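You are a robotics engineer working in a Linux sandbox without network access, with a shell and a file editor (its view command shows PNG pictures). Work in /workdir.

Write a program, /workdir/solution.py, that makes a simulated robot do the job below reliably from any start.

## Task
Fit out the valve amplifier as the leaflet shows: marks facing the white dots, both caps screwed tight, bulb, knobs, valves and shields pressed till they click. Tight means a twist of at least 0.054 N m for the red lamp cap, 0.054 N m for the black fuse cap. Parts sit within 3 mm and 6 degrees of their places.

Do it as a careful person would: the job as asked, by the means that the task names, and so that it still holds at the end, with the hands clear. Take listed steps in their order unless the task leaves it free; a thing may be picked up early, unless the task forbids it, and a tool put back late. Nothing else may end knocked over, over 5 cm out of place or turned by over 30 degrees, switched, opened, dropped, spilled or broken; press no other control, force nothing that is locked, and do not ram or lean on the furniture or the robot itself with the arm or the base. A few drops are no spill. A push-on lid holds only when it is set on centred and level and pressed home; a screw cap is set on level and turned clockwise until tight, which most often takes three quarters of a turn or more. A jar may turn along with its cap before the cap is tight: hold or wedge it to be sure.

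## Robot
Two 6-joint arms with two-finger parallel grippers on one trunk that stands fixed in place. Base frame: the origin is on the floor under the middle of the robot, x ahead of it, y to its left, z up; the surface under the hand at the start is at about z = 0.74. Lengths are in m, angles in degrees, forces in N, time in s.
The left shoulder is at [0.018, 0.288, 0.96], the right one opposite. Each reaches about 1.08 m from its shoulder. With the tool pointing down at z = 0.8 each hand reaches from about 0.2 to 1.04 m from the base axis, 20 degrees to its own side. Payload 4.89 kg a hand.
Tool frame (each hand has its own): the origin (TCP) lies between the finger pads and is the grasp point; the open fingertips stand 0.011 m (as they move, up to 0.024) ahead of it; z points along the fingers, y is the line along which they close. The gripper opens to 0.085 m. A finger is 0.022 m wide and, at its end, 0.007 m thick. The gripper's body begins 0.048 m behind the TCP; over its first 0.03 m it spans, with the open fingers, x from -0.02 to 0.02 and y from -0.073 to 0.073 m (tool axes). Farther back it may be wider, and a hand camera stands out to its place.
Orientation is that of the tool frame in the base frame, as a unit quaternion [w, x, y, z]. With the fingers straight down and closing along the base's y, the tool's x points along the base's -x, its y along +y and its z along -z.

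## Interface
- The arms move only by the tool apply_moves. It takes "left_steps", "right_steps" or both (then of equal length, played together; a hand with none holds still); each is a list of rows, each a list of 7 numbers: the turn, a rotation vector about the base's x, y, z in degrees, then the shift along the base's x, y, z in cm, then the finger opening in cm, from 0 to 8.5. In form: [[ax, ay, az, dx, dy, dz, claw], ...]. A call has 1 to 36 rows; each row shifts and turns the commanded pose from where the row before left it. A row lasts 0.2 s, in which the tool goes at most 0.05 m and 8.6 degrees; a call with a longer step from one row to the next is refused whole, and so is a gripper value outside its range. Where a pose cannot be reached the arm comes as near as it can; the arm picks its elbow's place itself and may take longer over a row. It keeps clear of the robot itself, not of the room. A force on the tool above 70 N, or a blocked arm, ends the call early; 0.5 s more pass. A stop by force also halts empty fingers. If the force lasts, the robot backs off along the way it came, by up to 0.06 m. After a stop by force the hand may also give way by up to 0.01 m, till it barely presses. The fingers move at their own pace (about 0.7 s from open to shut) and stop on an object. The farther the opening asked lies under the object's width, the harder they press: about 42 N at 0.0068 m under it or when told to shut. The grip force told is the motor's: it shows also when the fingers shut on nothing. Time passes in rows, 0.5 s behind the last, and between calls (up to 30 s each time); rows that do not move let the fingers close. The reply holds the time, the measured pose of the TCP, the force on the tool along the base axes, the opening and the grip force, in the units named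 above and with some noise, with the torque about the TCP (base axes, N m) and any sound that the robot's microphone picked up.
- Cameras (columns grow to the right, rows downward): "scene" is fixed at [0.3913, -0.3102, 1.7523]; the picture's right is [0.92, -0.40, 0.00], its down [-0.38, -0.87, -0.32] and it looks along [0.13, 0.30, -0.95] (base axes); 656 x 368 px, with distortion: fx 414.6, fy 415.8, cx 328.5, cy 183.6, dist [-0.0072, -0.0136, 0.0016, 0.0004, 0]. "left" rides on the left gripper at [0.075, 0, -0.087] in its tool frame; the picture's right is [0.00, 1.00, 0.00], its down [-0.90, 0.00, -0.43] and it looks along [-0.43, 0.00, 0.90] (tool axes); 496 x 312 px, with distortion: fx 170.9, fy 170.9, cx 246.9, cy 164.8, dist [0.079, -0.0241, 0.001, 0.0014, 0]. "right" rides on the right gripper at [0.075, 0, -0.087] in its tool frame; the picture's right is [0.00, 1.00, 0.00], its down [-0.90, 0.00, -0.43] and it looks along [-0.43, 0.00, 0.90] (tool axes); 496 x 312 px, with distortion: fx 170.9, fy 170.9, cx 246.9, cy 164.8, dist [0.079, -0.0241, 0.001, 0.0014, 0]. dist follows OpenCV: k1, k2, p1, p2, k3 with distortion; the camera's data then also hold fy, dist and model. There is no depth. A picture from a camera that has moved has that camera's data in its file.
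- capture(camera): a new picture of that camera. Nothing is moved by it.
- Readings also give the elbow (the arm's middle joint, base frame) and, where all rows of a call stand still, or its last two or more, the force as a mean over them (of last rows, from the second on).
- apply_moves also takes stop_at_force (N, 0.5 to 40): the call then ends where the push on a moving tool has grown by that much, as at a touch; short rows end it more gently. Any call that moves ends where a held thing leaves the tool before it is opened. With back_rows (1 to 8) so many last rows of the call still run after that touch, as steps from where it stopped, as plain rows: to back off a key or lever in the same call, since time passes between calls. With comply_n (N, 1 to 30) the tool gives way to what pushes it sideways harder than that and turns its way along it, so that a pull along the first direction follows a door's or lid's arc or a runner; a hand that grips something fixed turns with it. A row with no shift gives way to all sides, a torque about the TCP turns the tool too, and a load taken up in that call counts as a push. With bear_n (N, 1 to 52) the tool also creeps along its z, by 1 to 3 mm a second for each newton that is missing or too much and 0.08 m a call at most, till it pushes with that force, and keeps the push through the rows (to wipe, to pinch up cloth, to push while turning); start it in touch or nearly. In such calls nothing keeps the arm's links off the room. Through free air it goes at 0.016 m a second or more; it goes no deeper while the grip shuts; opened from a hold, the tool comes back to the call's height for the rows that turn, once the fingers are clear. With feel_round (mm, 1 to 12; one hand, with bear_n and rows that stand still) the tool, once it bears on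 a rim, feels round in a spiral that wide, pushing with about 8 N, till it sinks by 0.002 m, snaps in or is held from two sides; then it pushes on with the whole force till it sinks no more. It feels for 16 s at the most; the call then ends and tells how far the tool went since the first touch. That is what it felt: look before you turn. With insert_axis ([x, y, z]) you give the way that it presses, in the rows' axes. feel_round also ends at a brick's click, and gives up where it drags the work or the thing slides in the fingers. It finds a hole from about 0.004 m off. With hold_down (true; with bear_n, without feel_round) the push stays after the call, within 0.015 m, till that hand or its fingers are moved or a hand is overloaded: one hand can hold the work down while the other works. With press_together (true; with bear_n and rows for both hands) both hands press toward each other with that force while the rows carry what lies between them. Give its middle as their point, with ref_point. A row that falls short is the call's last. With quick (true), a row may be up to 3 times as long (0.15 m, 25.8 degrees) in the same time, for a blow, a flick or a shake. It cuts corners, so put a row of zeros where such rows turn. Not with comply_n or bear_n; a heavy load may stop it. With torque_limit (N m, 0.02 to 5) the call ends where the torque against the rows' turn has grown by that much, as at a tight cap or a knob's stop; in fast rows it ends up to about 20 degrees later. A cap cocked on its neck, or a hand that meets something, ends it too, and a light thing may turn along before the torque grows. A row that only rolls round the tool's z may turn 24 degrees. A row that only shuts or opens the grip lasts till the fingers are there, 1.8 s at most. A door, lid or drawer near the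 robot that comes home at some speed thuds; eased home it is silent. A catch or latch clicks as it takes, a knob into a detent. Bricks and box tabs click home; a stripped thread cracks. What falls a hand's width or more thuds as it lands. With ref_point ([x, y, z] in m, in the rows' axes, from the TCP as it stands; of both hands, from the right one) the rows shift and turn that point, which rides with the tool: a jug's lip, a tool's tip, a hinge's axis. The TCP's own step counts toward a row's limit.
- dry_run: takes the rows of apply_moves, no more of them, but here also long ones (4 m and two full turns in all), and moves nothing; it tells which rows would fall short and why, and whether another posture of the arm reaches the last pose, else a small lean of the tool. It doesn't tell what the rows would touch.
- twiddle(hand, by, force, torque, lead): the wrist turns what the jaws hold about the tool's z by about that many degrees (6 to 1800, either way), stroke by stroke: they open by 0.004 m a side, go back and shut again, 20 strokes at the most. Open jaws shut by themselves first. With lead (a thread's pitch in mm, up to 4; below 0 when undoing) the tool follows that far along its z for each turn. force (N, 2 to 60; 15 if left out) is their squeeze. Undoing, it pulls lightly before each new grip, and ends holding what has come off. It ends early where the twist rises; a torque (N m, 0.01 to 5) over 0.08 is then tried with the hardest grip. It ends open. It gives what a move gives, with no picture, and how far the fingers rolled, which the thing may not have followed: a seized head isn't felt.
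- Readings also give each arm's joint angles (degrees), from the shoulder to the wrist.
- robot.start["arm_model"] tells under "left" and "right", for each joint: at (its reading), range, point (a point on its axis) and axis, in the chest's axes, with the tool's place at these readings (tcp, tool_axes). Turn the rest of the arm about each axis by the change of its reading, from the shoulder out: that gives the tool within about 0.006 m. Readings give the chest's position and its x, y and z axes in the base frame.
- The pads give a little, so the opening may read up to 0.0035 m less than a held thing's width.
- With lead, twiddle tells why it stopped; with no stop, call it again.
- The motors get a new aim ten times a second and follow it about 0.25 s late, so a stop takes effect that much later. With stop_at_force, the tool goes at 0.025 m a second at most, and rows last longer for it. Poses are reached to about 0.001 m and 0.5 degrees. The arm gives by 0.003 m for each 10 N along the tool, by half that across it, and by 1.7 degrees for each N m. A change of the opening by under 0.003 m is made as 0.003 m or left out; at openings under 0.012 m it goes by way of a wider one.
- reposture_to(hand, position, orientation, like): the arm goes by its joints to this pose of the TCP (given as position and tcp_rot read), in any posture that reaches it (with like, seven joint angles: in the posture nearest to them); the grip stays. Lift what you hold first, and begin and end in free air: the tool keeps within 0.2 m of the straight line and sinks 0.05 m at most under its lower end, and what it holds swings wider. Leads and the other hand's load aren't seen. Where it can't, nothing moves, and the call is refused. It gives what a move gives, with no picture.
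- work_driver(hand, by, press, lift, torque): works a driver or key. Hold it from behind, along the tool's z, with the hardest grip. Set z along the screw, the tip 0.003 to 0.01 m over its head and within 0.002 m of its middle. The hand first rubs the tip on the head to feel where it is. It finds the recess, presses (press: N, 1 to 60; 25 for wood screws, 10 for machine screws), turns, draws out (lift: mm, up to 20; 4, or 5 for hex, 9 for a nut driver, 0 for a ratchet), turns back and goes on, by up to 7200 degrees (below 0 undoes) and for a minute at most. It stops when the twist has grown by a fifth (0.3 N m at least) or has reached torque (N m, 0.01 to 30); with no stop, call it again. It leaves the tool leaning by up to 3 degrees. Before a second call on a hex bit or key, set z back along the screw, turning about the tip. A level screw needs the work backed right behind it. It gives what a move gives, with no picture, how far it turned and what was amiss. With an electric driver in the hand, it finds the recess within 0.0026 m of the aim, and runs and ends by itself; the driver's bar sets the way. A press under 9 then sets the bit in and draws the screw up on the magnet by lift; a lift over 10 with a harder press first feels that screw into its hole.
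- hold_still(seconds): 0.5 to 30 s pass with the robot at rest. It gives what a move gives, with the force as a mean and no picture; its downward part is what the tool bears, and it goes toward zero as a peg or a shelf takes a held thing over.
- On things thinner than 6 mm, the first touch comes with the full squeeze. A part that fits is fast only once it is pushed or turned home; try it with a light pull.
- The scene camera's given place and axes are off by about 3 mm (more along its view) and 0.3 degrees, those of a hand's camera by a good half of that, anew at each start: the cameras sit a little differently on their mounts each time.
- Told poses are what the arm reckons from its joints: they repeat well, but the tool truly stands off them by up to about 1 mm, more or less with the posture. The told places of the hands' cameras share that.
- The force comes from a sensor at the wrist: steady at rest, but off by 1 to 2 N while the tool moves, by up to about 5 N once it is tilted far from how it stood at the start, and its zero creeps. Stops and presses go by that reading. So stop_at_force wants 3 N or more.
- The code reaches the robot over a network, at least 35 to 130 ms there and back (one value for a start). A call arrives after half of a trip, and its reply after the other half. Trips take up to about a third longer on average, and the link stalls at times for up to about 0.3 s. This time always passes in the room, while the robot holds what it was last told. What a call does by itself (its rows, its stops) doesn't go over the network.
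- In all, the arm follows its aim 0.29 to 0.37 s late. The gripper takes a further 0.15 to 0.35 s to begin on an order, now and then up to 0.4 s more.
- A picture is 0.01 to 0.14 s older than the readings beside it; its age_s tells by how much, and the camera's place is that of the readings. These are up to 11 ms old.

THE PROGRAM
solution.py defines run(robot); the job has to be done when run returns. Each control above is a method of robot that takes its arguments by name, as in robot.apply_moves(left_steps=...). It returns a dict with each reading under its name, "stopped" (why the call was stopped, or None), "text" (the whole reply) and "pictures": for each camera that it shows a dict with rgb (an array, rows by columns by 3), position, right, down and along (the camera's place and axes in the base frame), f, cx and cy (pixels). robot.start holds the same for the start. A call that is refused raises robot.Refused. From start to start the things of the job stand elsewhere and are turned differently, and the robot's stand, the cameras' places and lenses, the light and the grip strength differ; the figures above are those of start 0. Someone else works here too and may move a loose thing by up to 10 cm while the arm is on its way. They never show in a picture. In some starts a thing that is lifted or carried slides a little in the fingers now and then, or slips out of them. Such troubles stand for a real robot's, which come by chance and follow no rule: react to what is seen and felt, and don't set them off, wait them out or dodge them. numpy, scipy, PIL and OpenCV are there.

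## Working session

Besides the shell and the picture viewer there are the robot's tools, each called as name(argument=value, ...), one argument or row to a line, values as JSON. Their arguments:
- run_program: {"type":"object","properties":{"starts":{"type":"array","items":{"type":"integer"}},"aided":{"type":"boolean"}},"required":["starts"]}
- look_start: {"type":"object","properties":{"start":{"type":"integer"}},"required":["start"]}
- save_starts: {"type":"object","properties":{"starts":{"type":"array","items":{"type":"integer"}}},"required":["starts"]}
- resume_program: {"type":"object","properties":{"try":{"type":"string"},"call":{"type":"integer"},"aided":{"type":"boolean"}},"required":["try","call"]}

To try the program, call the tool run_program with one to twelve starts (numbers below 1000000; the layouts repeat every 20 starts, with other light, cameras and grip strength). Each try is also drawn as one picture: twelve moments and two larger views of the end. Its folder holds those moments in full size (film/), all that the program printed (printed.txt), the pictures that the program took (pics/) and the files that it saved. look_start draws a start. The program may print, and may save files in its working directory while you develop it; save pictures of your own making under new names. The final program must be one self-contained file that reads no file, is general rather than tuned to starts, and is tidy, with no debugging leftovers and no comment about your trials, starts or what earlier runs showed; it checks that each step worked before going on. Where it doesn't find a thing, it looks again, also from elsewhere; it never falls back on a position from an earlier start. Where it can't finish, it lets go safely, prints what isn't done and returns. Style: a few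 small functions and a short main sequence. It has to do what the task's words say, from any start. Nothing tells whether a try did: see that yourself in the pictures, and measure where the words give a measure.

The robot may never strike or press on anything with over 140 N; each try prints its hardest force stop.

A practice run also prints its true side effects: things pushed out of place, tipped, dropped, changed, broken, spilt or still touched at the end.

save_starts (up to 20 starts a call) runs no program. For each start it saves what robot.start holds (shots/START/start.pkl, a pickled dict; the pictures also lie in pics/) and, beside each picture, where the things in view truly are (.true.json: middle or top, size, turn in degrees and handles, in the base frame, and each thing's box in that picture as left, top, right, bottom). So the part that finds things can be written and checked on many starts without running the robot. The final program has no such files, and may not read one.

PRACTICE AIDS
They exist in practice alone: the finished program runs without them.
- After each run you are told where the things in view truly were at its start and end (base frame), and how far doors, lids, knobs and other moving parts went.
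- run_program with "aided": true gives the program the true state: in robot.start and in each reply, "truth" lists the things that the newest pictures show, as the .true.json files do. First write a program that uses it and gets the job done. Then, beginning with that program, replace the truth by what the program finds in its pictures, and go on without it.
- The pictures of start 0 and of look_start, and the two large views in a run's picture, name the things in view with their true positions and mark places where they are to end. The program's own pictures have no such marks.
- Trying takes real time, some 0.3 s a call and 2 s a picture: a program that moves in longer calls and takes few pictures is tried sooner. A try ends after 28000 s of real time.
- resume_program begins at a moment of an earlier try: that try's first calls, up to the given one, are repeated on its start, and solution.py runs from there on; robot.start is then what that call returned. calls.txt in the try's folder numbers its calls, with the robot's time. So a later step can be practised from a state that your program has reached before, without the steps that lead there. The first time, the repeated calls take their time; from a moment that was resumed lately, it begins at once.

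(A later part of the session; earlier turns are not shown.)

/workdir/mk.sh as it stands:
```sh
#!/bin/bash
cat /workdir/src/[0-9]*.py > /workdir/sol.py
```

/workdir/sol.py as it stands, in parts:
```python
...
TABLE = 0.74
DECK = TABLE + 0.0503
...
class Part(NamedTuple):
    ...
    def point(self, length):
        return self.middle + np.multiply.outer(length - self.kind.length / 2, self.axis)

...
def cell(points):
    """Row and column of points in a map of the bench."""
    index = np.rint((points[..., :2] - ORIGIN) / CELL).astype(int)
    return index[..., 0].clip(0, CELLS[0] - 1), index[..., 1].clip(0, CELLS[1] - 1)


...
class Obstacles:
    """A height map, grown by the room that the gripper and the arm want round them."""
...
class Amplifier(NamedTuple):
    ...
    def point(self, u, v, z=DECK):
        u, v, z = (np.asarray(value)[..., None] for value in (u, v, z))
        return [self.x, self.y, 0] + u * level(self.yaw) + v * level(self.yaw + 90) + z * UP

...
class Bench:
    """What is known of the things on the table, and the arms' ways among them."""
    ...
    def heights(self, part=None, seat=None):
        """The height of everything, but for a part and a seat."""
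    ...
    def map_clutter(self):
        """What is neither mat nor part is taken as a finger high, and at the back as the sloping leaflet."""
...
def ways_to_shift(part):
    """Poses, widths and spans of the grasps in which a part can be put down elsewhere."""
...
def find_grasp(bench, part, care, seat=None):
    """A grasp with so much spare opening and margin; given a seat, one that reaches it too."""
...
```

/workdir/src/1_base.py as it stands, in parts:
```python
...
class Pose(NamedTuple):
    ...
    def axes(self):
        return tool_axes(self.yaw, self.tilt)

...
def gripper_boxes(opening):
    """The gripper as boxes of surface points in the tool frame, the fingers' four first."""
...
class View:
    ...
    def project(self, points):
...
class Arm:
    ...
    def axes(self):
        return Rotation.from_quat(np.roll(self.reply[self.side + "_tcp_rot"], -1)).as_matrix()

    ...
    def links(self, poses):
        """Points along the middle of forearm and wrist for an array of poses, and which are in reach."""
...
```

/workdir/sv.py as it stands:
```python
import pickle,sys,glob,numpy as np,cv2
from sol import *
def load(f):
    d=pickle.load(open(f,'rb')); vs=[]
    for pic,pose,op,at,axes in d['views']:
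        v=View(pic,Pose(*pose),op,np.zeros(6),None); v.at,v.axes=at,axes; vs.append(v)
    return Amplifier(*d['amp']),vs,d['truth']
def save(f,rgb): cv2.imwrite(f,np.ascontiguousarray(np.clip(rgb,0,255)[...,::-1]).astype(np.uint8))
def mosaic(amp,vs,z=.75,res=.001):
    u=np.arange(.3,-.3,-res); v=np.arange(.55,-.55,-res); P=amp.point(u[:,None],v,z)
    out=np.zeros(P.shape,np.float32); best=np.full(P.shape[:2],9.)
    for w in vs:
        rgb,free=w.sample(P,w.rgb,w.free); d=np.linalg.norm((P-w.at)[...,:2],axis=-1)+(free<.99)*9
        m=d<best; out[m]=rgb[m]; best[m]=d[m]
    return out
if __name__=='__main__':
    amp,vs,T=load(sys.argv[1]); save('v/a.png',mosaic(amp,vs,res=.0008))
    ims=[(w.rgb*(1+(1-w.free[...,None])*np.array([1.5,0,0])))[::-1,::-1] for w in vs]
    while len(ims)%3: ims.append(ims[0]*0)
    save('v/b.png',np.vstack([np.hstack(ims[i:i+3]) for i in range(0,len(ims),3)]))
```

```bash
cd /workdir && cat src/5_hands.py src/6_job.py
```

```text
# ---------------------------------------------------------------- picking up

class Grasp(NamedTuple):
    """A part as it rests, and the pose in which an arm takes it with fingers that close to a width."""
    arm: Arm
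    part: Part
    pose: Pose
    width: float
    opening: float

    def in_tool(self, points):
        return (points - self.pose.at) @ self.pose.axes

    @property
    def foot(self):
        return self.in_tool(self.part.point(0))

    def moved(self, place, angle):
        """The same grasp of the part at rest in another place."""
        part, turn = self.part, angle - self.part.heading
        middle = at_height(place[:2], part.middle[2])
        at = middle + Rotation.from_euler("z", turn, degrees=True).apply(self.pose.at - part.middle)
        return self._replace(part=part._replace(middle=middle, heading=angle),
                             pose=Pose(at, self.pose.yaw + turn, self.pose.tilt))


def fingers_at(tips, yaw, tilt, width):
    return Pose(tips - fingertip(width) * tool_axes(yaw, tilt)[:, 2], yaw, tilt)


def across(part, length, yaw, tilt):
    """Fingers on both sides of a lying part, with their lowest corner just over the mat."""
    tips = at_height(part.point(length)[:2], TABLE + 0.001 + 0.011 * np.sin(np.radians(abs(tilt))))
    return fingers_at(tips, yaw, tilt, part.kind.width)


def ways_to_fit(part):
    """Poses, widths and spans of the grasps in which a part can be stood on its foot."""
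    kind = part.kind
    if part.pitch == 90:
        tips = part.point(kind.hold if kind in KNOBS or kind is FUSE else kind.length - 0.024)
        yaws = sorted(wrap(part.heading + 22.5 + np.arange(0, 360, 45)), key=abs)
        return [(fingers_at(tips, yaw, 0, kind.width), kind.width, kind.width + 0.001) for yaw in yaws]
    shifts = [0, -0.004, 0.004] if kind.length > 0.05 else [0]
    return [(across(part, kind.hold + shift, part.heading, tilt), kind.width, 2 * kind.radius)
            for shift in shifts for tilt in (45, 52, 38)]


def ways_to_shift(part):
    """Poses, widths and spans of the grasps in which a part can be put down elsewhere."""
    kind = part.kind
    if part.pitch == 90:
        return [] if part.in_wood else ways_to_fit(part)
    shifts = kind.length * np.array([0, 0.12, -0.12, 0.24, -0.24] if kind.length > 0.05 else [0])
    ways = [(across(part, kind.length / 2 + shift, part.heading + turn, tilt), kind.width, 2 * kind.radius)
            for tilt in (0, 25, -25) for shift in shifts for turn in (0, 180)]
    if kind.length < 0.06:
        ways += [(fingers_at(at_height(part.middle[:2], TABLE + 0.003) + aside * level(part.heading + 90),
                             part.heading + turn, 0, kind.length), kind.length, kind.length)
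                 for aside in (0, 0.005, -0.005) for turn in (90, -90)]
    return ways


def seat_pose(grasp, seat, obstacles):
    """The pose that has a grasped part at home in its seat, or None."""
    amp, part = grasp.arm.amp, grasp.part
    tilt = grasp.pose.tilt + part.pitch - 90
    turns = [grasp.pose.yaw - part.heading] if part.kind in KNOBS else [0, 15, -15, 30, -30, 50, -50]
    poses = [Pose(amp.point(seat.u, seat.v, seat.home) - tool_axes(amp.yaw + turn, tilt) @ grasp.foot, amp.yaw + turn, tilt)
             for turn in turns]
    return next(iter(obstacles.free(grasp.arm, poses, grasp.width + 0.008)), None)


def find_grasp(bench, part, care, seat=None):
    """A grasp with so much spare opening and margin; given a seat, one that reaches it too."""
    spare, margin = care
    around, at_seat = Obstacles(bench.heights(part), margin), seat and Obstacles(bench.heights(part, seat), 0.002)
    watcher = bench.watcher(part)
    for arm in sorted(bench.arms, key=lambda arm: (arm is not watcher, np.linalg.norm(arm.base - part.middle))):
        for pose, width, span in ways_to_fit(part) if seat else ways_to_shift(part):
            grasp = Grasp(arm, part, pose, width, span + spare)
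            if around.free(arm, [pose], grasp.opening) and (not seat or seat_pose(grasp, seat, at_seat)):
                return grasp
    return None


def pick_up(bench, grasp):
    arm, part, pose = grasp[:3]
    arm.opening = grasp.opening
    bench.travel(arm, pose.raised(0.045))
    bench.remove(part)
    arm.settle(pose.raised(0.045))
    if arm.move(pose.raised(0.004), step=0.005, stop_at_force=6):
        raise Trouble(f"the fingers met something on their way to the {part.kind.name}")
    arm.settle(pose)
    arm.grip(grasp.width - 0.007)
    shift = (arm.pose.at - pose.at) @ pose.axes * [1, 0, 1] @ pose.axes.T
    arm.held = grasp._replace(pose=Pose(pose.at + shift, pose.yaw, arm.pose.tilt))
    check_hold(arm)
    arm.move(arm.pose.raised(0.03), step=0.01)
    check_hold(arm)


def check_hold(arm):
    kind = arm.held.part.kind
    if not arm.held.width - 0.003 < arm.width < max(arm.held.width, 2 * kind.radius) + 0.003:
        raise Trouble(f"the {kind.name} is not in the fingers")


def let_go(arm, rise=0.04):
    arm.grip(arm.width + 0.008)
    arm.held = None
    arm.move(arm.pose.raised(rise), step=0.015)


def lay_aside(bench, arm):
    """Puts the part in the hand down in the open, turned so that it can be taken up for its seat."""
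    held, heights = arm.held, bench.heights()
    seat = next(seat for seat in SEATS if seat.kind is held.part.kind and seat not in bench.loaded)
    clearance = CELL * cv2.distanceTransform(bench.table * (heights < TABLE + 0.001), cv2.DIST_L2, 3)
    merit = clearance.clip(0, 0.06) - 0.05 * np.linalg.norm(PLACES - bench.amp.point(-0.15, 0)[:2], axis=-1)
    around = Obstacles(heights, 0.006)
    for _ in range(25):
        place = PLACES[peak(merit)]
        merit[np.linalg.norm(PLACES - place, axis=-1) < 0.025] = -1
        for angle in (180, 135, -135, 90, -90, 45, -45):
            laid = held.moved(place, angle)
            if (clearance[cell(laid.part.point(np.linspace(0, laid.part.kind.length, 9)))].min() > laid.part.kind.radius + 0.012
                    and around.free(arm, [laid.pose], held.opening) and find_grasp(bench, laid.part, ROOMY, seat)):
                bench.travel(arm, laid.pose.raised(0.012))
                arm.lower(0.02, 3)
                let_go(arm)
                bench.laid = laid.part
                return inspect(bench, laid.part, arm)
    raise Trouble("there is no room on the mat")


def roll_free(bench, part):
    """Rolls a lying part a little way out from what it lies against, under the shut fingertips."""
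    obstacles, kind = Obstacles(bench.heights(part), 0.002), part.kind
    top = part.point(0.35 * kind.length if kind is POWER else kind.length / 2) + kind.radius * UP
    body = part.point(np.linspace(0, kind.length, 12))
    gaps = CELL * cv2.distanceTransform(bench.table * (bench.heights(part) < TABLE + 0.001), cv2.DIST_L2, 3)
    way = max(level(part.heading + np.array([90, -90])), key=lambda way: gaps[cell(body + (kind.radius + 0.008) * way)].sum())
    poses = [fingers_at(top - 0.006 * way + rise * UP, heading(way) + turn, 0, 0) for rise in (0, 0.002) for turn in (0, 180)]
    for arm in sorted(bench.arms, key=lambda arm: np.linalg.norm(arm.base - top)):
        for pose in obstacles.free(arm, poses, 0):
            arm.opening = 0
            bench.travel(arm, pose.raised(0.008))
            arm.lower(0.014, 3)
            arm.rows([[0, 0, 0, *(0.002 * way)]] * 13 + [np.zeros(6)] * 3, bear_n=3)
            arm.move(arm.pose.raised(0.03), step=0.005)
            return inspect(bench, part._replace(middle=part.middle + 0.013 * way), arm)
    raise Trouble(f"the {kind.name} is out of reach")


ROOMY, CLOSE, TIGHT = (0.014, 0.004), (0.008, 0.002), (0.005, 0)


def choose_grasp(bench, parts, seat):
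    """The best grasp of any of some parts, and whether it leads straight to the seat."""
    for care, direct in ((ROOMY, True), (CLOSE, True), (ROOMY, False), (CLOSE, False), (TIGHT, True), (TIGHT, False)):
        for part in parts:
            grasp = find_grasp(bench, part, care, seat if direct else None)
            if grasp:
                return grasp, direct
    for other in bench.parts:
        if other.kind is not seat.kind and any(other.overlaps(part, 1.5) for part in parts):
            grasp = find_grasp(bench, other, CLOSE)
            if grasp:
                return grasp, False
    return None, False


def fetch(bench, seat):
    """Brings a part for a seat into a hand, shifting it or its neighbours first where it must. Returns that arm."""
    surveys = [0.1, 0.0]
    for _ in range(16):
        parts = [part for part in bench.parts if part.kind is seat.kind and part.fit > 0.55]
        parts.sort(key=lambda part: (not bench.watcher(part), -part.fit))
        if not parts:
            if not surveys:
                break
            survey(bench, surveys.pop())
            continue
        grasp, direct = choose_grasp(bench, parts, seat)
        part = grasp.part if grasp else parts[0]
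        if not bench.watcher(part) or grasp and grasp.arm is not bench.watcher(part):
            inspect(bench, part, grasp and grasp.arm)
        elif not grasp:
            roll_free(bench, part)
        else:
            pick_up(bench, grasp)
            if direct:
                return grasp.arm
            lay_aside(bench, grasp.arm)
    raise Trouble(f"no {seat.kind.name} could be picked up")


# ---------------------------------------------------------------- fitting

def set_in(bench, arm, seat):
    """Lowers the part in the hand into its seat, feeling round for the hole if need be, and lets go."""
    held = arm.held
    home = seat_pose(held, seat, Obstacles(bench.heights(seat=seat), 0))
    if not home:
        raise Trouble(f"the {seat.kind.name} cannot reach its seat")

    def foot():
        return (arm.pose.at + arm.axes @ held.foot)[2]

    above = home.raised(seat.clear - seat.home + 0.004)
    bench.travel(arm, above.raised(0.012))
    check_hold(arm)
    arm.move(above)
    arm.settle(above)
    arm.clicked = False
    arm.lower(foot() - seat.home + 0.002)
    if foot() > max(seat.inside + 0.008, seat.clear - 0.007) and seat.kind in (SHIELD, FUSE_CAP):
        arm.held = held._replace(part=held.part._replace(heading=held.part.heading + 180))
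        raise Trouble(f"the {seat.kind.name} is the wrong way round")
    for options in ({}, {"feel_round": 3}, {"feel_round": 5}):
        if seat.push and not arm.clicked and (foot() > seat.inside or not options):
            arm.bear(seat.push, **options)
    check_hold(arm)
    if foot() > seat.inside and not arm.clicked:
        raise Trouble(f"the {seat.kind.name} does not go in")
    bench.loaded.append(seat)
    let_go(arm)


def go_over(bench, arm, seat, tips, opening):
    """Brings a hand upright over a seat with its fingertips at a height. Returns the arm that could."""
    obstacles = Obstacles(bench.heights(seat=seat), 0.002)
    for arm in sorted(bench.arms, key=lambda other: other is not arm):
        poses = [fingers_at(arm.amp.point(seat.u, seat.v, tips), arm.amp.yaw + turn, 0, opening) for turn in (0, 45, -45, 90, -90)]
        for pose in obstacles.free(arm, poses, opening):
            arm.opening = opening
            bench.travel(arm, pose.raised(0.03))
            arm.settle(pose.raised(0.03))
            if arm.move(pose, step=0.005, stop_at_force=6):
                raise Trouble(f"the fingers met something over the {seat.kind.name}")
            arm.settle(pose)
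            return arm
    raise Trouble(f"the seat of the {seat.kind.name} is out of reach")


def touch_top(bench, arm, seat):
    """Puts shut fingertips on the part in a seat. Returns the arm."""
    top = seat.home + seat.kind.length
    arm = go_over(bench, arm, seat, top + seat.inside - seat.home + 0.004, 0)
    if not arm.lower(arm.tips - top + 0.004):
        arm.move(arm.pose.raised(0.02))
        bench.loaded.remove(seat)
        raise Trouble(f"the {seat.kind.name} is not in its seat")
    return arm


def check_height(arm, seat):
    proud = arm.tips - seat.home - seat.kind.length
    arm.move(arm.pose.raised(0.02))
    if proud > 0.0028:
        raise Trouble(f"the {seat.kind.name} stands {1000 * proud:.0f} mm too high")


def check_seated(bench, arm, seat):
    check_height(touch_top(bench, arm, seat), seat)


def press_till_click(arm):
    for force in (15, 22, 30):
        if not arm.clicked:
            arm.bear(force)


def press_home(bench, arm, seat):
    if not arm.clicked:
        arm = touch_top(bench, arm, seat)
        arm.clicked = False
        press_till_click(arm)
        check_height(arm, seat)
    if not arm.clicked:
        raise Trouble(f"the {seat.kind.name} did not click")


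def screw_tight(bench, arm, seat):
    arm = go_over(bench, arm, seat, seat.home + seat.kind.length - 0.012, seat.kind.width + 0.012)
    for _ in range(3):
        arm.reply = arm.robot.twiddle(hand=arm.side, by=900, force=15, torque=0.07, lead=1)
        tight = "rose to the torque" in arm.reply["text"]
        if tight:
            break
    arm.opening = arm.width
    arm.move(arm.pose.raised(0.03), step=0.01)
    check_seated(bench, arm, seat)
    if not tight:
        raise Trouble(f"the {seat.kind.name} does not come tight")


def find_stripe(view, foot):
    """The heading of the white stripe on a standing valve's base, if it faces the camera; else None."""
    angles = heading(view.at - foot) + np.arange(-80, 81.0)
    points = foot + 0.016 * level(angles) + np.linspace(0.018, 0.035, 12)[:, None, None] * UP
    white = np.median(view.sample(points, np.log(view.rgb.min(-1) + 12))[0], 0)
    ridge = white[16:-16] - np.maximum(white[:-32], white[32:])
    if ridge.max() < 0.3 or not 5 < ridge.argmax() < len(ridge) - 6:
        return None
    return np.average(angles[16:-16], weights=(ridge - 0.5 * ridge.max()).clip(0))


def key_and_press(bench, arm, seat):
    """Turns a valve that stands loosely in its socket till its stripe faces the dot, and presses it home."""
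    kind = seat.kind
    arm = go_over(bench, arm, seat, seat.inside + kind.length - 0.028, kind.width + 0.008)
    start = arm.pose
    for _ in range(7):
        arm.grip(kind.width - 0.007)
        if arm.width < kind.width - 0.004:
            let_go(arm)
            bench.loaded.remove(seat)
            raise Trouble(f"the {kind.name} is not in its socket")
        stripe = find_stripe(arm.look(), at_height(arm.pose.at[:2], seat.inside - 0.002))
        if stripe is not None:
            break
        arm.move(start._replace(yaw=start.yaw + 45))
        arm.grip(kind.width + 0.008)
        arm.move(start._replace(yaw=start.yaw - 45))
        arm.grip(kind.width - 0.007)
        arm.move(start)
    else:
        raise Trouble(f"the stripe of the {kind.name} is not found")
    for _ in range(2):
        keyed = start._replace(yaw=arm.pose.yaw + wrap(arm.amp.yaw + 180 - stripe))
        arm.move(keyed)
        stripe = find_stripe(arm.look(), at_height(arm.pose.at[:2], seat.inside - 0.002)) or arm.amp.yaw + 180
    arm.clicked = False
    press_till_click(arm)
    let_go(arm)
    if not arm.clicked:
        raise Trouble(f"the {kind.name} did not click")


# ---------------------------------------------------------------- the job

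class Seat(NamedTuple):
    """A part's place. Its foot is free above clear, has entered below inside and ends at home."""
    kind: Kind
    u: float
    v: float
    clear: float
    inside: float
    home: float
    push: float
    finish: Callable


def seats(kind, u, vs, heights, push, finish):
    return [Seat(kind, u, v, *(DECK + height / 1000 for height in heights), push, finish) for v in vs]


SEATS = [
    *seats(FUSE, -0.056, [-0.128], (18.2, 12, 0), 0, check_seated),
    *seats(BULB, -0.056, [-0.085], (10.7, 7, 0), 6, press_home),
    *seats(FUSE_CAP, -0.056, [-0.128], (32, 22, 15), 0, screw_tight),
    *seats(LAMP_CAP, -0.056, [-0.085], (27, 8, 2), 0, screw_tight),
    *seats(CREAM_KNOB, -0.056, [0.126, -0.042], (15, 10, 2.7), 24, press_home),
    *seats(BLACK_KNOB, -0.056, [0.084, 0.042, 0], (15, 10, 2.7), 24, press_home),
    *seats(SMALL, 0, [0.124, 0.078, 0.032], (7, 3.5, 0.7), 17, press_home),
    *seats(SHIELD, 0, [0.124, 0.078, 0.032], (54, 4.5, 0), 6, press_home),
    *seats(RECTIFIER, 0, [-0.124], (12.2, 9.7, 0), 6, key_and_press),
    *seats(POWER, 0, [-0.071, -0.02], (12.2, 9.7, 0), 6, key_and_press),
]


def recover(bench):
    """Gets the hands empty and clear after a step that went wrong."""
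    for arm in bench.arms:
        arm.move(arm.pose.raised(0.03), step=0.01)
        if arm.held and arm.width > arm.held.width - 0.003:
            lay_aside(bench, arm)
        arm.held = None


def fit(bench, seat):
    """Fits one part, with a few attempts. Tells whether it worked."""
    arm = bench.arms[0]
    for attempt in range(5):
        try:
            if attempt:
                recover(bench)
            if seat not in bench.loaded:
                arm = fetch(bench, seat)
                set_in(bench, arm, seat)
            seat.finish(bench, arm, seat)
            return True
        except (Trouble, arm.robot.Refused) as trouble:
            print(f"{seat.kind.name}: {trouble}")
    return False


def run(robot):
    bench = Bench(robot)
    find_amplifier(bench)
    for arm in bench.arms:
        calibrate(bench, arm)
    survey(bench)
    undone = [seat.kind.name for seat in SEATS if not fit(bench, seat)]
    for arm in bench.arms:
        bench.travel(arm, arm.home)
    print("Not done: " + ", ".join(undone) if undone else "The amplifier is fitted out.")
```

```bash
cd /workdir && cat dev.py e1.py e3.py
```

```text
import re,sys,pickle,numpy as np,time,traceback,os
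np.set_printoptions(precision=4,suppress=True,linewidth=170,legacy='1.25')
LOG=None
def log(*a):
    print(*a,file=LOG or sys.stdout)
def extra(t): 
    t=' | '.join(l for l in t.split('\n') if not re.match(r'(time|left_|right_|chest|left joints|right joints)',l))
    t=re.sub(r'; the commanded pose [^|]*','',t)
    t=re.sub(r'stopped in row (\d+) \(\w+ hand\):',r'row\1',t)
    return t.replace('the force on the tool changed by as much as was asked','FSTOP').replace('it sank and bears again, or is held from two sides','SANK')
class Spy:
    def __init__(s,r):
        global LOG
        LOG=open('log.txt','w',buffering=1)
        s.r=r; s.start=r.start; s.Refused=r.Refused; s.truth=r.start.get('truth'); s.n=0; s.t=0
    def __getattr__(s,name):
        def f(**k):
            x=getattr(s.r,name)(**k); s.n+=1; s.t=x.get('time',s.t)
            if 'truth' in x: s.truth=x['truth']
            if name=='capture': log(f'  #{s.n} pic',k['camera']); return x
            if name=='dry_run': log('  dry',x['text']); return x
            h=k.get('hand') or ('left' if 'left_steps' in k else 'right')
            o={a:b for a,b in k.items() if not a.endswith('steps') and a not in('hand','insert_axis')}
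            log(f'  #{s.n}',h[0].upper(),len(k.get(h+'_steps',[])),o or '','t',x['time'],x[h+'_position'],'F',x[h+'_wrist_force'],'w',x[h+'_gripper_width'],x[h+'_grip_force'],extra(x['text']))
            return x
        return f
NAMES={'fuse':'mains fuse','rectifier':'rectifier valve','power valve':'power valve','small valve':'small valve','shield':'valve shield','lamp cap':'red lamp cap','fuse cap':'black fuse cap','bulb':'pilot bulb','black knob':'black amplifier knob','cream knob':'cream amplifier knob'}
def instrument(S,robot):
    """logs what the program's steps do"""
    spy=Spy(robot); mm=lambda a:(np.asarray(a)*1e3).round(1); st=dict(views=[],n=0)
    def P(p): return f'{p.kind.name} {p.middle[:2].round(3)} h{p.heading:.0f} fit{p.fit:.2f}'+(' wood' if p.in_wood else '')
    def tr(kind,at):
        ts=[t for t in spy.truth or [] if t['name']==NAMES[kind.name] and np.hypot(*(t['centre']-at)[:2])<.03]
        return min(ts,key=lambda t:np.hypot(*(t['centre']-at)[:2])) if ts else None
    def hook(owner,name,pre=None,post=None):
        f=getattr(owner,name,None)
        if not f: return
        def g(*a,**k):
            if pre: pre(*a,**k)
            r=f(*a,**k)
            if post: post(r,*a,**k)
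            return r
        setattr(owner,name,g)
    def keep(tag,v,**k):
        st['n']+=1; pickle.dump(dict(view=(v.picture,tuple(v.pose),v.opening,v.at,v.axes),truth=spy.truth,call=spy.n,**k),open(f'{tag}_{st["n"]:03d}.pkl','wb'))
    def look(v,arm): st['last']=v
    hook(S.Arm,'look',post=look)
    hook(S,'calibrate',post=lambda r,b,a:(st.update(b=b),log('CAL',a.side,np.array(a.amp),mm(a.mount[:3]),np.degrees(a.mount[3:]).round(2))))
    hook(S,'survey',post=lambda r,b,*a:log('SURVEY',len(b.parts),'weak:',[P(p) for p in b.parts if p.fit<.72]))
    def insp(r,b,part,arm=None):
        ps=[p for p in b.parts if b.watcher(p)]; o=''
        for p in ps:
            t=tr(p.kind,p.middle); o+=P(p)+(f' err{mm(p.middle-t["centre"])[:2]} yaw{t["yaw"]}' if t else '')
            if t and p.kind in S.KNOBS: o+=f' markerr {S.wrap(p.heading-t["yaw"]-90):.0f}'
        keep('insp',st['last'],amp=tuple(b.amp),parts=[(p.kind.name,*p[1:]) for p in ps],asked=(part.kind.name,*part[1:]),loaded=[S.SEATS.index(x) for x in b.loaded])
        log('INSPECT',f'{st["n"]}',P(part),'->',o)
    hook(S,'inspect',post=insp)
    hook(S,'pick_up',pre=lambda b,g:log('PICK',g.arm.side,P(g.part),f'yaw{g.pose.yaw:.0f} tilt{g.pose.tilt:.0f} open{mm(g.opening)}'),post=lambda r,b,g:log('HELD',g.part.kind.name,mm(g.arm.width),mm(g.arm.held.foot)))
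    hook(S,'lay_aside',pre=lambda b,a:log('LAY',a.held.part.kind.name))
    hook(S,'roll_free',pre=lambda b,p:log('ROLL',P(p)))
    def foot(a,tag):
        s=st.get('seat'); 
        if s and st.get('setting') and a.held:
            f=a.pose.at+a.axes@a.held.foot; st['setting'].append(f'{tag}{mm(f-a.amp.point(s.u,s.v,s.home))}'+('*' if a.clicked else ''))
        elif s and not a.held: log('TIPS',s.kind.name,tag,mm(a.tips-s.home-s.kind.length),'*'*a.clicked)
    hook(S.Arm,'lower',post=lambda r,a,*x,**k:foot(a,'touch' if r else 'free'))
    hook(S.Arm,'bear',post=lambda r,a,f,**k:foot(a,('feel' if k else 'bear')+str(f)))
    si=S.set_in
    def set_in(b,a,s,*x):
        st['setting']=[f'{s.kind.name} {a.side[0]} in{mm(s.inside-s.home)}']
        try: return si(b,a,s,*x)
        finally: log('SET',*st.pop('setting'))
    S.set_in=set_in
    hook(S,'find_stripe',post=lambda r,v,f,*a:(keep('stripe',v,foot=f,found=r),log('STRIPE',st['n'],r and round(r,1),[(t['yaw'],t['tilt']) for t in spy.truth or [] if 'valve' in t['name'] and np.hypot(*(t['centre']-f)[:2])<.01])))
    hook(S,'fit',pre=lambda b,s:(st.update(seat=s),log('FIT',S.SEATS.index(s),s.kind.name,'call',spy.n,'t',spy.t)),post=lambda r,b,s:log('DONE' if r else 'FAILED',s.kind.name))
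    S.print=lambda *a:(log('SAYS',*a,'call',spy.n),print(*a))
    return spy
from sv import *
import time
from multiprocessing import Pool
cv2.setNumThreads(1)
NAMES={'mains fuse':FUSE,'rectifier valve':RECTIFIER,'power valve':POWER,'small valve':SMALL,'valve shield':SHIELD,'red lamp cap':LAMP_CAP,'black fuse cap':FUSE_CAP,'pilot bulb':BULB,'black amplifier knob':BLACK_KNOB,'cream amplifier knob':CREAM_KNOB}
class R: start={}
def show(t):
    g=t[...,0]+t[...,3]-.33*(t[...,1]+t[...,2]); return 110*np.exp(np.stack([g+t[...,1],g,g+t[...,2]],-1))-12
def draw(b,sc=1):
    im=cv2.resize(show(b.plan.tones),None,fx=sc,fy=sc,interpolation=cv2.INTER_CUBIC).clip(0,255).astype(np.uint8)
    h=cv2.resize(b.clutter,None,fx=sc,fy=sc,interpolation=cv2.INTER_NEAREST)
    for lv,c in ((.75,(0,255,255)),(.79,(255,0,255))): cv2.drawContours(im,cv2.findContours((h>lv).astype(np.uint8),cv2.RETR_LIST,cv2.CHAIN_APPROX_NONE)[0],-1,c,1)
    px=lambda p:(((p[...,1::-1]-ORIGIN[::-1])/CELL+.5)*sc-.5).round().astype(np.int32)
    for p in b.parts:
        cv2.polylines(im,[cv2.convexHull(px(np.concatenate(p.solids())))],True,(0,255,0) if p.fit>.62 else (255,0,0),1); cv2.circle(im,tuple(px(p.point(0)).tolist()),2,(255,255,0),-1)
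    c=px(b.amp.point(0,0)); return im[max(0,c[1]-int(150*sc)):c[1]+int(155*sc),c[0]-int(200*sc):c[0]+int(230*sc)][::-1,::-1].copy()
def one(s):
    amp,vs,T=load(f'data/{s}.pkl'); b=Bench(R); b.amp=amp; t0=time.time()
    b.loaded=[SEATS[0]]
    b.take_in(vs,amp.point(0,0),.5); msg=f'{s} {time.time()-t0:.0f}s n={len(b.parts)}'; errs=[]
    for t in T:
        k=NAMES.get(t['name'])
        if k and k is not FUSE:
            ps=[p for p in b.parts if p.kind is k and p.distance(t['centre'])<.008]
            if not ps: msg+=f' MISSED {k.name}'
            else: errs.append((k.name,*(ps[0].middle-t['centre'])[:2]*1e3,ps[0].fit))
    w=min(b.parts,key=lambda p:p.fit); msg+=f' weakest {w.kind.name} {w.fit:.2f}'
    pickle.dump((amp,b.plan,b.parts,b.clutter),open(f'data/b{s}.pkl','wb'))
    im=draw(b,1.25); cv2.putText(im,str(s),(5,25),0,1,(255,255,0),2)
    return msg,errs,im
if __name__=='__main__':
    Rs=Pool(2).map(one,range(20))
    for r in Rs: print(r[0])
    E=[e for r in Rs for e in r[1]]
    for n in dict.fromkeys(e[0] for e in E):
        a=np.array([e[1:] for e in E if e[0]==n]); print(n,a.mean(0).round(2),a.std(0).round(2),a[:,2].min().round(2))
    ims=[r[2] for r in Rs]; ims=[cv2.resize(i,ims[0].shape[1::-1]) for i in ims]
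    save('v/a.png',np.vstack([np.hstack([ims[k] for k in row]) for row in ((0,2,3),(5,6,7),(10,13,14),(17,18,19))]))
from e1 import *
class A: pass
def three(s):
    amp,plan,parts,cl=pickle.load(open(f'data/b{s}.pkl','rb')); b=Bench(R); b.amp=amp; b.plan=plan
    K={k.kind.name:k.kind for k in SEATS}; b.parts=[p._replace(kind=K[p.kind.name]) for p in parts]; b.map_clutter()
    for a in b.arms: a.amp=amp
    msg=f'{s}: '; t0=time.time()
    for seat in SEATS[1:]:
        ps=[p for p in b.parts if p.kind is seat.kind]
        if not ps: continue
        for _ in range(3):
            g,d=choose_grasp(b,ps,seat)
            if not d or g.opening<2*g.part.kind.radius+.006 and g.part.pitch<90: msg+=f'{seat.kind.name}:'+('ROLL' if not g else ('direct' if d else 'relay')+('' if g.part.kind is seat.kind else '-other')+('-ends' if g.width==g.part.kind.length else '')+f'{(g.opening-2*g.part.kind.radius)*1e3:.0f}')+' '
            b.remove(g.part if g else ps[0])
            if not g or g.part.kind is seat.kind: break
        b.loaded.append(seat)
    return msg+f'{time.time()-t0:.0f}s'
if __name__=='__main__':
    for r in Pool(2).map(three,range(20)): print(r)
```

```bash
cd /workdir && cat sv.py solution.py lg.sh; ./mk.sh; time python3 e3.py
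```

```text
import pickle,sys,glob,numpy as np,cv2
from sol import *
def load(f):
    d=pickle.load(open(f,'rb')); vs=[]
    for pic,pose,op,at,axes in d['views']:
        v=View(pic,Pose(*pose),op,np.zeros(6),None); v.at,v.axes=at,axes; vs.append(v)
    return Amplifier(*d['amp']),vs,d['truth']
def save(f,rgb): cv2.imwrite(f,np.ascontiguousarray(np.clip(rgb,0,255)[...,::-1]).astype(np.uint8))
def mosaic(amp,vs,z=.75,res=.001):
    u=np.arange(.3,-.3,-res); v=np.arange(.55,-.55,-res); P=amp.point(u[:,None],v,z)
    out=np.zeros(P.shape,np.float32); best=np.full(P.shape[:2],9.)
    for w in vs:
        rgb,free=w.sample(P,w.rgb,w.free); d=np.linalg.norm((P-w.at)[...,:2],axis=-1)+(free<.99)*9
        m=d<best; out[m]=rgb[m]; best[m]=d[m]
    return out
if __name__=='__main__':
    amp,vs,T=load(sys.argv[1]); save('v/a.png',mosaic(amp,vs,res=.0008))
    ims=[(w.rgb*(1+(1-w.free[...,None])*np.array([1.5,0,0])))[::-1,::-1] for w in vs]
    while len(ims)%3: ims.append(ims[0]*0)
    save('v/b.png',np.vstack([np.hstack(ims[i:i+3]) for i in range(0,len(ims),3)]))
import sys; sys.path.insert(0,'/workdir')
import dev, sol
def run(robot):
    sol.run(dev.instrument(sol,robot))
#!/bin/bash
grep -v -E "^move.* None *$" $1/log.txt | sed -e 's/; the commanded pose now lies on the row.s line, as far along as the tool got//g; s/the force on the tool changed by as much as was asked/FSTOP/g' | cut -c1-${2:-260}
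0: bulb:relay14 fuse cap:relay14 lamp cap:relay14 small valve:relay14 small valve:ROLL shield:relay14 rectifier:relay14 power valve:relay8 1s
1: bulb:ROLL small valve:relay-ends46 small valve:ROLL shield:relay14 shield:relay14 power valve:relay14 power valve:ROLL 2s
2: cream knob:ROLL small valve:relay14 small valve:relay-ends40 small valve:ROLL shield:relay14 shield:ROLL 2s
3: bulb:relay5 fuse cap:ROLL small valve:relay14 shield:relay14 shield:ROLL power valve:relay14 power valve:relay14 1s
4: fuse cap:relay14 lamp cap:ROLL black knob:ROLL shield:relay14 shield:ROLL rectifier:ROLL power valve:relay8 power valve:ROLL 2s
5: fuse cap:relay14 lamp cap:relay14 cream knob:ROLL small valve:relay-ends46 small valve:ROLL small valve:ROLL shield:relay14 rectifier:ROLL power valve:relay14 power valve:relay8 2s
6: bulb:relay14 lamp cap:ROLL black knob:ROLL black knob:ROLL small valve:relay14 shield:relay14 rectifier:relay14 power valve:relay14 power valve:relay5 2s
7: bulb:relay14 fuse cap:relay5 small valve:relay14 small valve:relay14 small valve:ROLL shield:relay14 shield:ROLL 2s
8: bulb:ROLL black knob:ROLL small valve:relay14 small valve:relay14 small valve:relay14 shield:relay14 shield:relay14 shield:relay14 2s
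9: bulb:relay14 fuse cap:ROLL lamp cap:relay8 black knob:ROLL small valve:relay5 shield:relay14 shield:relay14 shield:ROLL power valve:ROLL power valve:ROLL 2s
10: bulb:relay14 fuse cap:ROLL cream knob:ROLL black knob:ROLL small valve:relay-ends40 small valve:relay-ends46 shield:ROLL power valve:ROLL 2s
11: bulb:relay14 lamp cap:ROLL small valve:ROLL small valve:ROLL shield:relay14 shield:relay14 shield:ROLL power valve:relay5 2s
12: fuse cap:ROLL lamp cap:relay-ends21 small valve:relay-ends46 small valve:ROLL shield:relay14 shield:relay14 power valve:relay14 1s
13: bulb:direct5 fuse cap:relay14 cream knob:ROLL black knob:ROLL shield:ROLL rectifier:relay14 power valve:relay14 power valve:ROLL 2s
14: fuse cap:relay14 lamp cap:relay14 small valve:relay14 small valve:relay14 shield:relay14 shield:ROLL rectifier:relay8 power valve:relay14 1s
15: bulb:ROLL small valve:relay14 small valve:relay-ends40 small valve:direct5 shield:relay14 shield:relay14 rectifier:relay14 1s
16: bulb:relay14 shield:relay14 shield:ROLL rectifier:ROLL power valve:relay14 1s
17: bulb:relay-ends30 fuse cap:ROLL cream knob:ROLL small valve:relay14 small valve:relay-ends46 small valve:ROLL shield:relay14 power valve:relay14 power valve:ROLL 2s
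18: fuse cap:relay14 lamp cap:relay14 small valve:ROLL shield:relay14 shield:relay14 rectifier:relay5 1s
19: lamp cap:ROLL black knob:ROLL small valve:relay14 small valve:relay14 small valve:relay14 shield:relay14 power valve:ROLL 2s
real	0m18.437s
user	0m34.401s
sys	0m0.437s
```

```bash
cd /workdir && cat > e4.py <<'E'
from e1 import *
def loadb(s):
    amp,plan,parts,cl=pickle.load(open(f'data/b{s}.pkl','rb')); b=Bench(R); b.amp=amp; b.plan=plan
    K={k.kind.name:k.kind for k in SEATS}; b.parts=[p._replace(kind=K[p.kind.name]) for p in parts]; b.map_clutter()
    for a in b.arms: a.amp=amp
    return b
def why(b,part):
    ob=Obstacles(b.heights(part),.002); out=[]
    for arm in b.arms:
        for pose,width,span in ways_to_shift(part)[:2]:
            P=Pose(*map(np.array,zip(pose)))
            boxes=gripper_boxes(round(span+.008,3))
            r=[((lambda q:(q[:,2]-ob.near[cell(q)]).min())(pose.at+x@pose.axes.T)) for x in boxes]
            L,ok=arm.links(P); l=(L[0,:,2]-ob.far[cell(L[0])]-.065)
            out.append(f'   {arm.side} yaw{pose.yaw:.0f} reach{ok[0]} links{l.min():.3f}@{l.argmin()} boxes{np.round(np.array(r)*1e3).astype(int)}')
    return '\n'.join(out)
if __name__=='__main__':
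  for s in (1,4,8,19):
    b=loadb(s)
    for p in b.parts:
        if not find_grasp(b,p,TIGHT):
            d=p.middle-b.amp.point(0,0)
            print(s,p.kind.name,p.middle[:2].round(3),'uv',d[:2].round(3),round(p.heading),round(p.fit,2)); print(why(b,p))
E
python3 e4.py
```

```text
1 bulb [ 0.729 -0.117] uv [ 0.132 -0.027] 143 0.93
   left yaw143 reachFalse links0.009@23 boxes[  1   1  15  15 -82  41 -62  61 -43 -13 -14  21]
   left yaw323 reachTrue links0.009@23 boxes[  1   1  15  15  41 -82  61 -62 -43 -13  77 -13]
   right yaw143 reachTrue links0.009@23 boxes[  1   1  15  15 -82  41 -62  61 -43 -13 -14  21]
   right yaw323 reachTrue links0.009@23 boxes[  1   1  15  15  41 -82  61 -62 -43 -13  77 -13]
1 small valve [ 0.737 -0.005] uv [0.141 0.085] 355 0.87
   left yaw355 reachTrue links0.009@23 boxes[  1   1  15  15  41  41  43  61  62  89 109 -13]
   left yaw535 reachTrue links0.009@23 boxes[  1   1  15  15  41  41  61  43  62  89 -14 -14]
   right yaw355 reachTrue links0.009@23 boxes[  1   1  15  15  41  41  43  61  62  89 109 -13]
   right yaw535 reachTrue links0.009@23 boxes[  1   1  15  15  41  41  61  43  62  89 -14 -14]
1 power valve [ 0.752 -0.157] uv [ 0.156 -0.066] 61 0.79
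   left yaw61 reachTrue links0.008@23 boxes[  2   2  16  16  42  -4 -61  -8 -43  58  72 -13]
   left yaw241 reachTrue links0.008@23 boxes[  2   2  16  16  -4  42  -8 -61 -43  58 109  20]
   right yaw61 reachTrue links0.008@23 boxes[  2   2  16  16  42  -4 -61  -8 -43  58  72 -13]
   right yaw241 reachTrue links0.008@23 boxes[  2   2  16  16  -4  42  -8 -61 -43  58 109  20]
4 lamp cap [ 0.846 -0.113] uv [ 0.151 -0.072] 345 0.94
   left yaw345 reachFalse links0.009@23 boxes[  2   2  16  16  13  42  33  62  52  82  53 -13]
   left yaw525 reachFalse links0.009@23 boxes[  2   2  16  16  42  13  62  33  52  82 -14 -42]
   right yaw345 reachTrue links0.009@23 boxes[  2   2  16  16  13  42  33  62  52  82  53 -13]
   right yaw525 reachTrue links0.009@23 boxes[  2   2  16  16  42  13  62  33  52  82 -14 -42]
4 black knob [0.848 0.061] uv [0.153 0.103] 351 0.92
   left yaw14 reachTrue links0.014@23 boxes[ 6  6 20 20 46 46 66 66 85 88 53 -8]
   left yaw-32 reachTrue links0.014@23 boxes[  6   6  20  20  46  46  66  66 -38  94  48  -8]
   right yaw14 reachFalse links0.014@23 boxes[ 6  6 20 20 46 46 66 66 85 88 53 -8]
   right yaw-32 reachFalse links0.014@23 boxes[  6   6  20  20  46  46  66  66 -38  94  48  -8]
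4 small valve [0.723 0.351] uv [0.028 0.392] 243 0.76
   left yaw243 reachTrue links0.111@23 boxes[-19   1  -5  15  21  41  41  61  59  89 109  89]
   left yaw423 reachTrue links0.111@23 boxes[  1 -19  15  -5  41  21  61  41  59  89  88 110]
   right yaw243 reachFalse links0.111@23 boxes[-19   1  -5  15  21  41  41  61  59  89 109  89]
   right yaw423 reachFalse links0.111@23 boxes[  1 -19  15  -5  41  21  61  41  59  89  88 110]
4 shield [ 0.829 -0.052] uv [ 0.134 -0.011] 171 0.9
   left yaw171 reachTrue links0.008@23 boxes[  2   2  16  16  20  42  40  62  58 -13 -14   6]
   left yaw351 reachTrue links0.008@23 boxes[  2   2  16  16  42  20  62  40  58 -13 109 -13]
   right yaw171 reachTrue links0.008@23 boxes[  2   2  16  16  20  42  40  62  58 -13 -14   6]
   right yaw351 reachTrue links0.008@23 boxes[  2   2  16  16  42  20  62  40  58 -13 109 -13]
4 rectifier [0.506 0.169] uv [-0.189  0.211] 93 0.84
   left yaw93 reachTrue links0.107@23 boxes[  2 -19  16  -5  21  21  62  41  59  89  88 110]
   left yaw273 reachTrue links0.107@23 boxes[-19   2  -5  16  21  21  41  62  59  89 109  77]
   right yaw93 reachTrue links0.107@23 boxes[  2 -19  16  -5  21  21  62  41  59  89  88 110]
   right yaw273 reachTrue links0.107@23 boxes[-19   2  -5  16  21  21  41  62  59  89 109  77]
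4 power valve [0.527 0.269] uv [-0.168  0.31 ] 227 0.77
   left yaw227 reachTrue links0.099@23 boxes[-19   2  -5  16  21  42  41  62  59  89  76  89]
   left yaw407 reachTrue links0.099@23 boxes[  2 -19  16  -5  42  21  62  41  59  89 109  77]
   right yaw227 reachFalse links0.099@23 boxes[-19   2  -5  16  21  42  41  62  59  89  76  89]
   right yaw407 reachTrue links0.099@23 boxes[  2 -19  16  -5  42  21  62  41  59  89 109  77]
8 bulb [ 0.769 -0.006] uv [ 0.122 -0.117] 299 0.94
   left yaw299 reachTrue links0.009@23 boxes[   1  -20   15 -108   41  -82   61  -62  -43  -13  109  -13]
   left yaw479 reachTrue links0.009@23 boxes[ -20    1 -108   15  -82   41  -62   61  -43  -13  -14  110]
   right yaw299 reachTrue links0.009@23 boxes[   1  -20   15 -108   41  -82   61  -62  -43  -13  109  -13]
   right yaw479 reachTrue links0.009@23 boxes[ -20    1 -108   15  -82   41  -62   61  -43  -13  -14  110]
8 black knob [0.773 0.099] uv [ 0.125 -0.012] 351 0.74
   left yaw14 reachTrue links0.014@23 boxes[  6   6  20  20  25  46 -57  66 -38  -8 114  -8]
   left yaw-32 reachTrue links0.014@23 boxes[  6   6  20  -1  46 -77  66 -57 -38  -8 114  -8]
   right yaw14 reachTrue links0.014@23 boxes[  6   6  20  20  25  46 -57  66 -38  -8 114  -8]
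   right yaw-32 reachTrue links0.014@23 boxes[  6   6  20  -1  46 -77  66 -57 -38  -8 114  -8]
19 lamp cap [ 0.858 -0.276] uv [ 0.211 -0.235] 101 0.93
   left yaw101 reachFalse links-0.038@23 boxes[  2   2  16  16  42  42  62  62  80 -17   6  36]
   left yaw281 reachFalse links-0.038@23 boxes[  2   2  16  16  42  42  62  62  80 -17 109  22]
   right yaw101 reachTrue links-0.038@23 boxes[  2   2  16  16  42  42  62  62  80 -17   6  36]
   right yaw281 reachTrue links-0.038@23 boxes[  2   2  16  16  42  42  62  62  80 -17 109  22]
19 black knob [0.788 0.038] uv [0.14  0.079] 351 0.91
   left yaw14 reachTrue links0.014@23 boxes[ 6  6 20 20 46 46 66 66 53 -8 83 -8]
   left yaw-32 reachTrue links0.014@23 boxes[  6   6  20  20  46  46  66 -57 -38  -8  79  -8]
   right yaw14 reachTrue links0.014@23 boxes[ 6  6 20 20 46 46 66 66 53 -8 83 -8]
   right yaw-32 reachTrue links0.014@23 boxes[  6   6  20  20  46  46  66 -57 -38  -8  79  -8]
19 power valve [0.789 0.126] uv [0.141 0.167] 15 0.78
   left yaw15 reachTrue links0.008@23 boxes[  2   2  16  16  42  42  41  62  59 110 109 -13]
   left yaw195 reachTrue links0.008@23 boxes[  2   2  16  16  42  42  62  41  59 110 -14   7]
   right yaw15 reachFalse links0.008@23 boxes[  2   2  16  16  42  42  41  62  59 110 109 -13]
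   right yaw195 reachFalse links0.008@23 boxes[  2   2  16  16  42  42  62  41  59 110 -14   7]
```

```bash
cd /workdir && python3 - <<'E'
import json,glob
for s in range(20):
    fs=glob.glob(f'shots/{s}/pics/*.true.json')+glob.glob(f'shots/{s}/*.true.json')
    seen={}
    for f in fs:
        d=json.load(open(f))
        ts=d if isinstance(d,list) else d.get('things',d)
        for t in ts:
            if not any(k in t['name'] for k in('knob','valve shield','small','power','rectifier','cap','bulb','mains')): seen[t['name']]={k:v for k,v in t.items() if k not in('name','box')}
    if s<6: print(s,seen)
E
```

```text
0 {}
1 {}
2 {}
3 {}
4 {}
5 {}
```

View /workdir/start0/pics/000_scene.png

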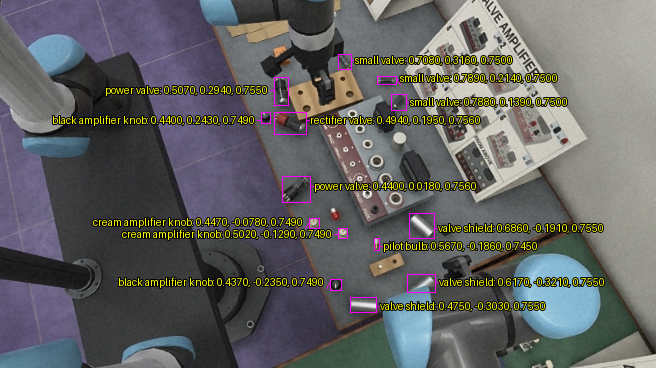

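```bash
cd /workdir && ls shots shots/1 shots/1/* | head -40; python3 - <<'E'
import pickle
for s in (1,4,8):
    d=pickle.load(open(f'data/{s}.pkl','rb'))
    print(d['amp'],[ (t['name'],t['centre'],t.get('size'),t.get('tilt')) for t in d['truth'] if not any(k in t['name'] for k in('knob','valve shield','small','power','rectifier','cap','bulb','mains'))])
E
python3 sv.py data/8.pkl
```

```text
shots/1/start.pkl

shots:
0
1
10
11
12
13
14
15
16
17
18
19
2
3
4
5
6
7
8
9

shots/1:
pics
start.pkl

shots/1/pics:
000_left.json
000_left.png
000_left.true.json
000_right.json
000_right.png
000_right.true.json
000_scene.json
000_scene.png
000_scene.true.json
(np.float64(0.5964753413682814), np.float64(-0.09057102966666676), np.float64(0.08201376768661137)) []
(np.float64(0.6944965728651943), np.float64(-0.041187647114353826), np.float64(0.033402891910750944)) []
(np.float64(0.6475487021876114), np.float64(0.11005963963116612), np.float64(0.09382116813434901)) [('brown flat box right lid wing', [0.744, 0.613, 0.741], None, None)]
```

View /workdir/v/b.png

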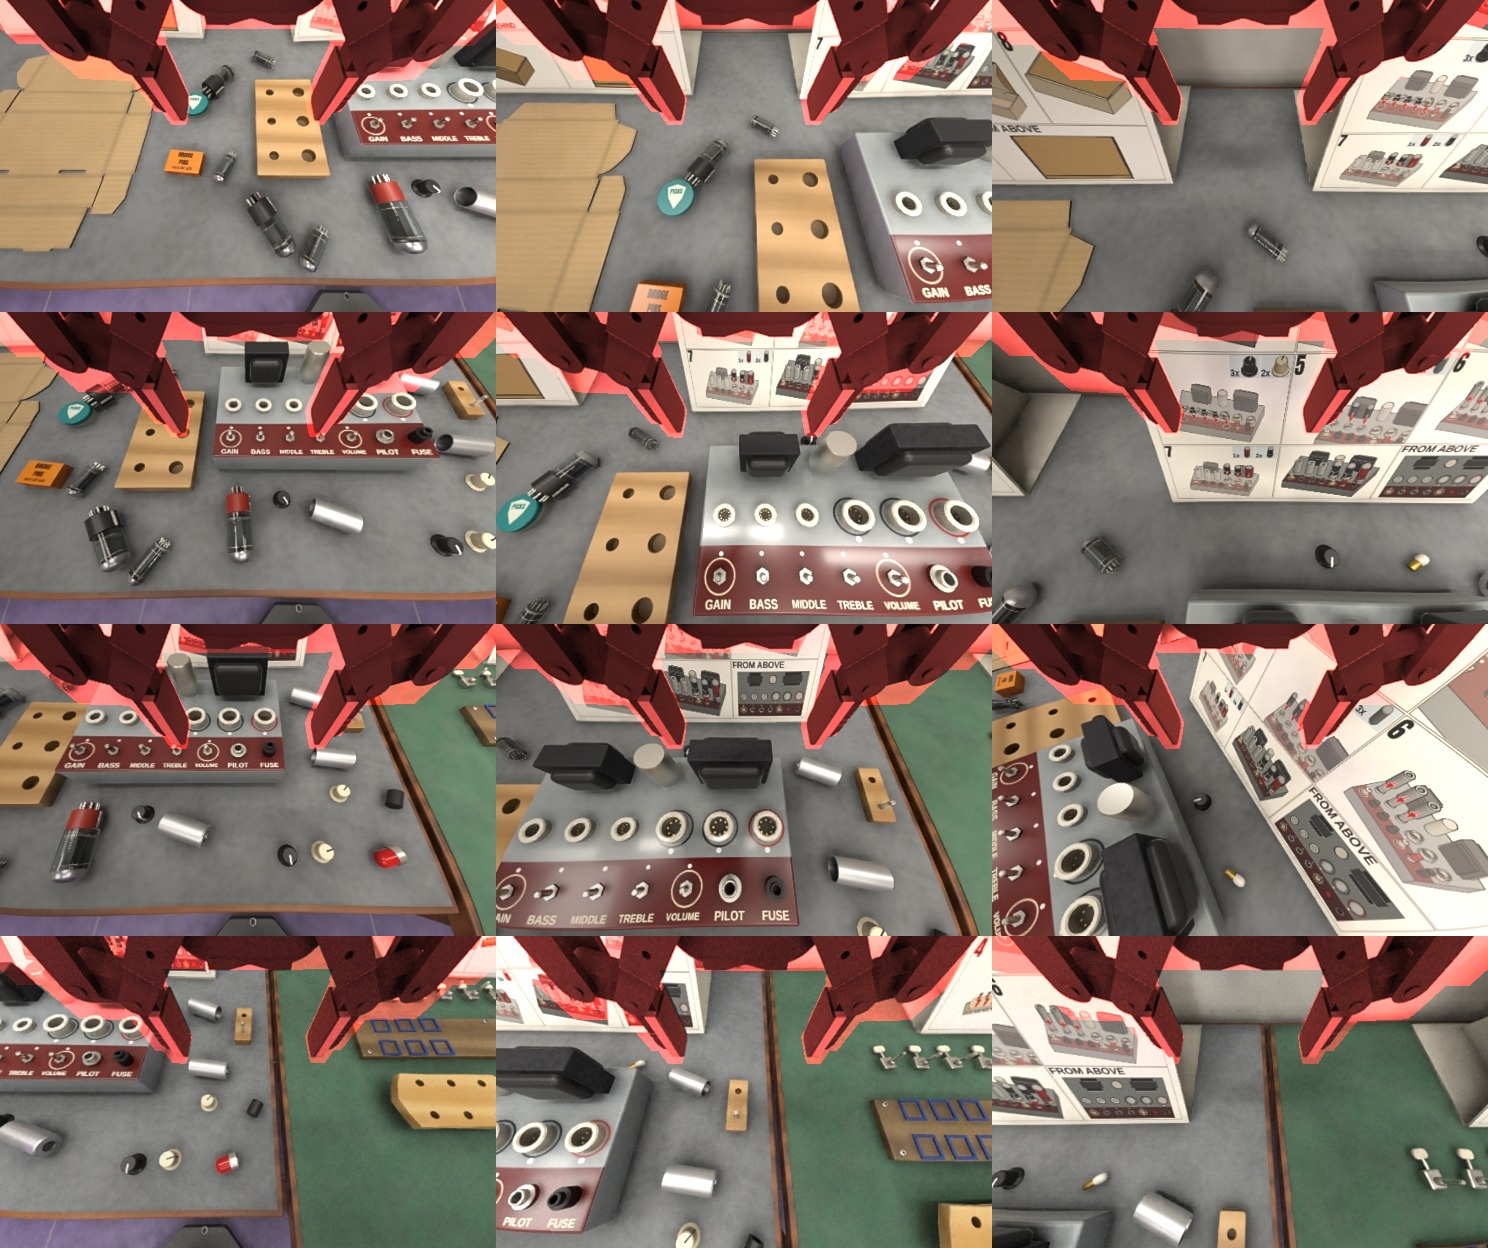

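```bash
cd /workdir && cat > w1.py <<'E'
from sv import *
amp,vs,T=load('data/8.pkl')
def wire(v,boxes,sc=2.5):
    im=cv2.resize((255*(v.rgb/255)**.6).astype(np.uint8),None,fx=sc,fy=sc,interpolation=cv2.INTER_CUBIC)
    for (u0,u1,v0,v1,z0,z1),c in boxes:
        C=np.array([[u,w,z] for u in(u0,u1) for w in(v0,v1) for z in(z0,z1)])
        for i in range(8):
            for j in range(i):
                if bin(i^j).count('1')==1:
                    P=np.linspace(C[i],C[j],12); px=(v.project(amp.point(*P.T))+.5)*sc-.5
                    cv2.polylines(im,[px.round().astype(np.int32)],False,c,1)
    return im[::-1,::-1]
if __name__=='__main__':
  B=[((.042,.078,-.125,-.045,DECK,DECK+.065),(0,255,0)),((.045,.075,.045,.11,DECK,DECK+.052),(0,255,255)),((.045,.075,-.01,.02,DECK,DECK+.06),(255,255,0)),((-.086,.094,-.15,.15,TABLE,DECK),(255,0,255))]
  ims=[wire(vs[i],B,1.9) for i in (4,7,8,6)]
  save('v/a.png',np.vstack([np.hstack(ims[:2]),np.hstack(ims[2:])]))
E
python3 w1.py
```

```text
(no output)
```

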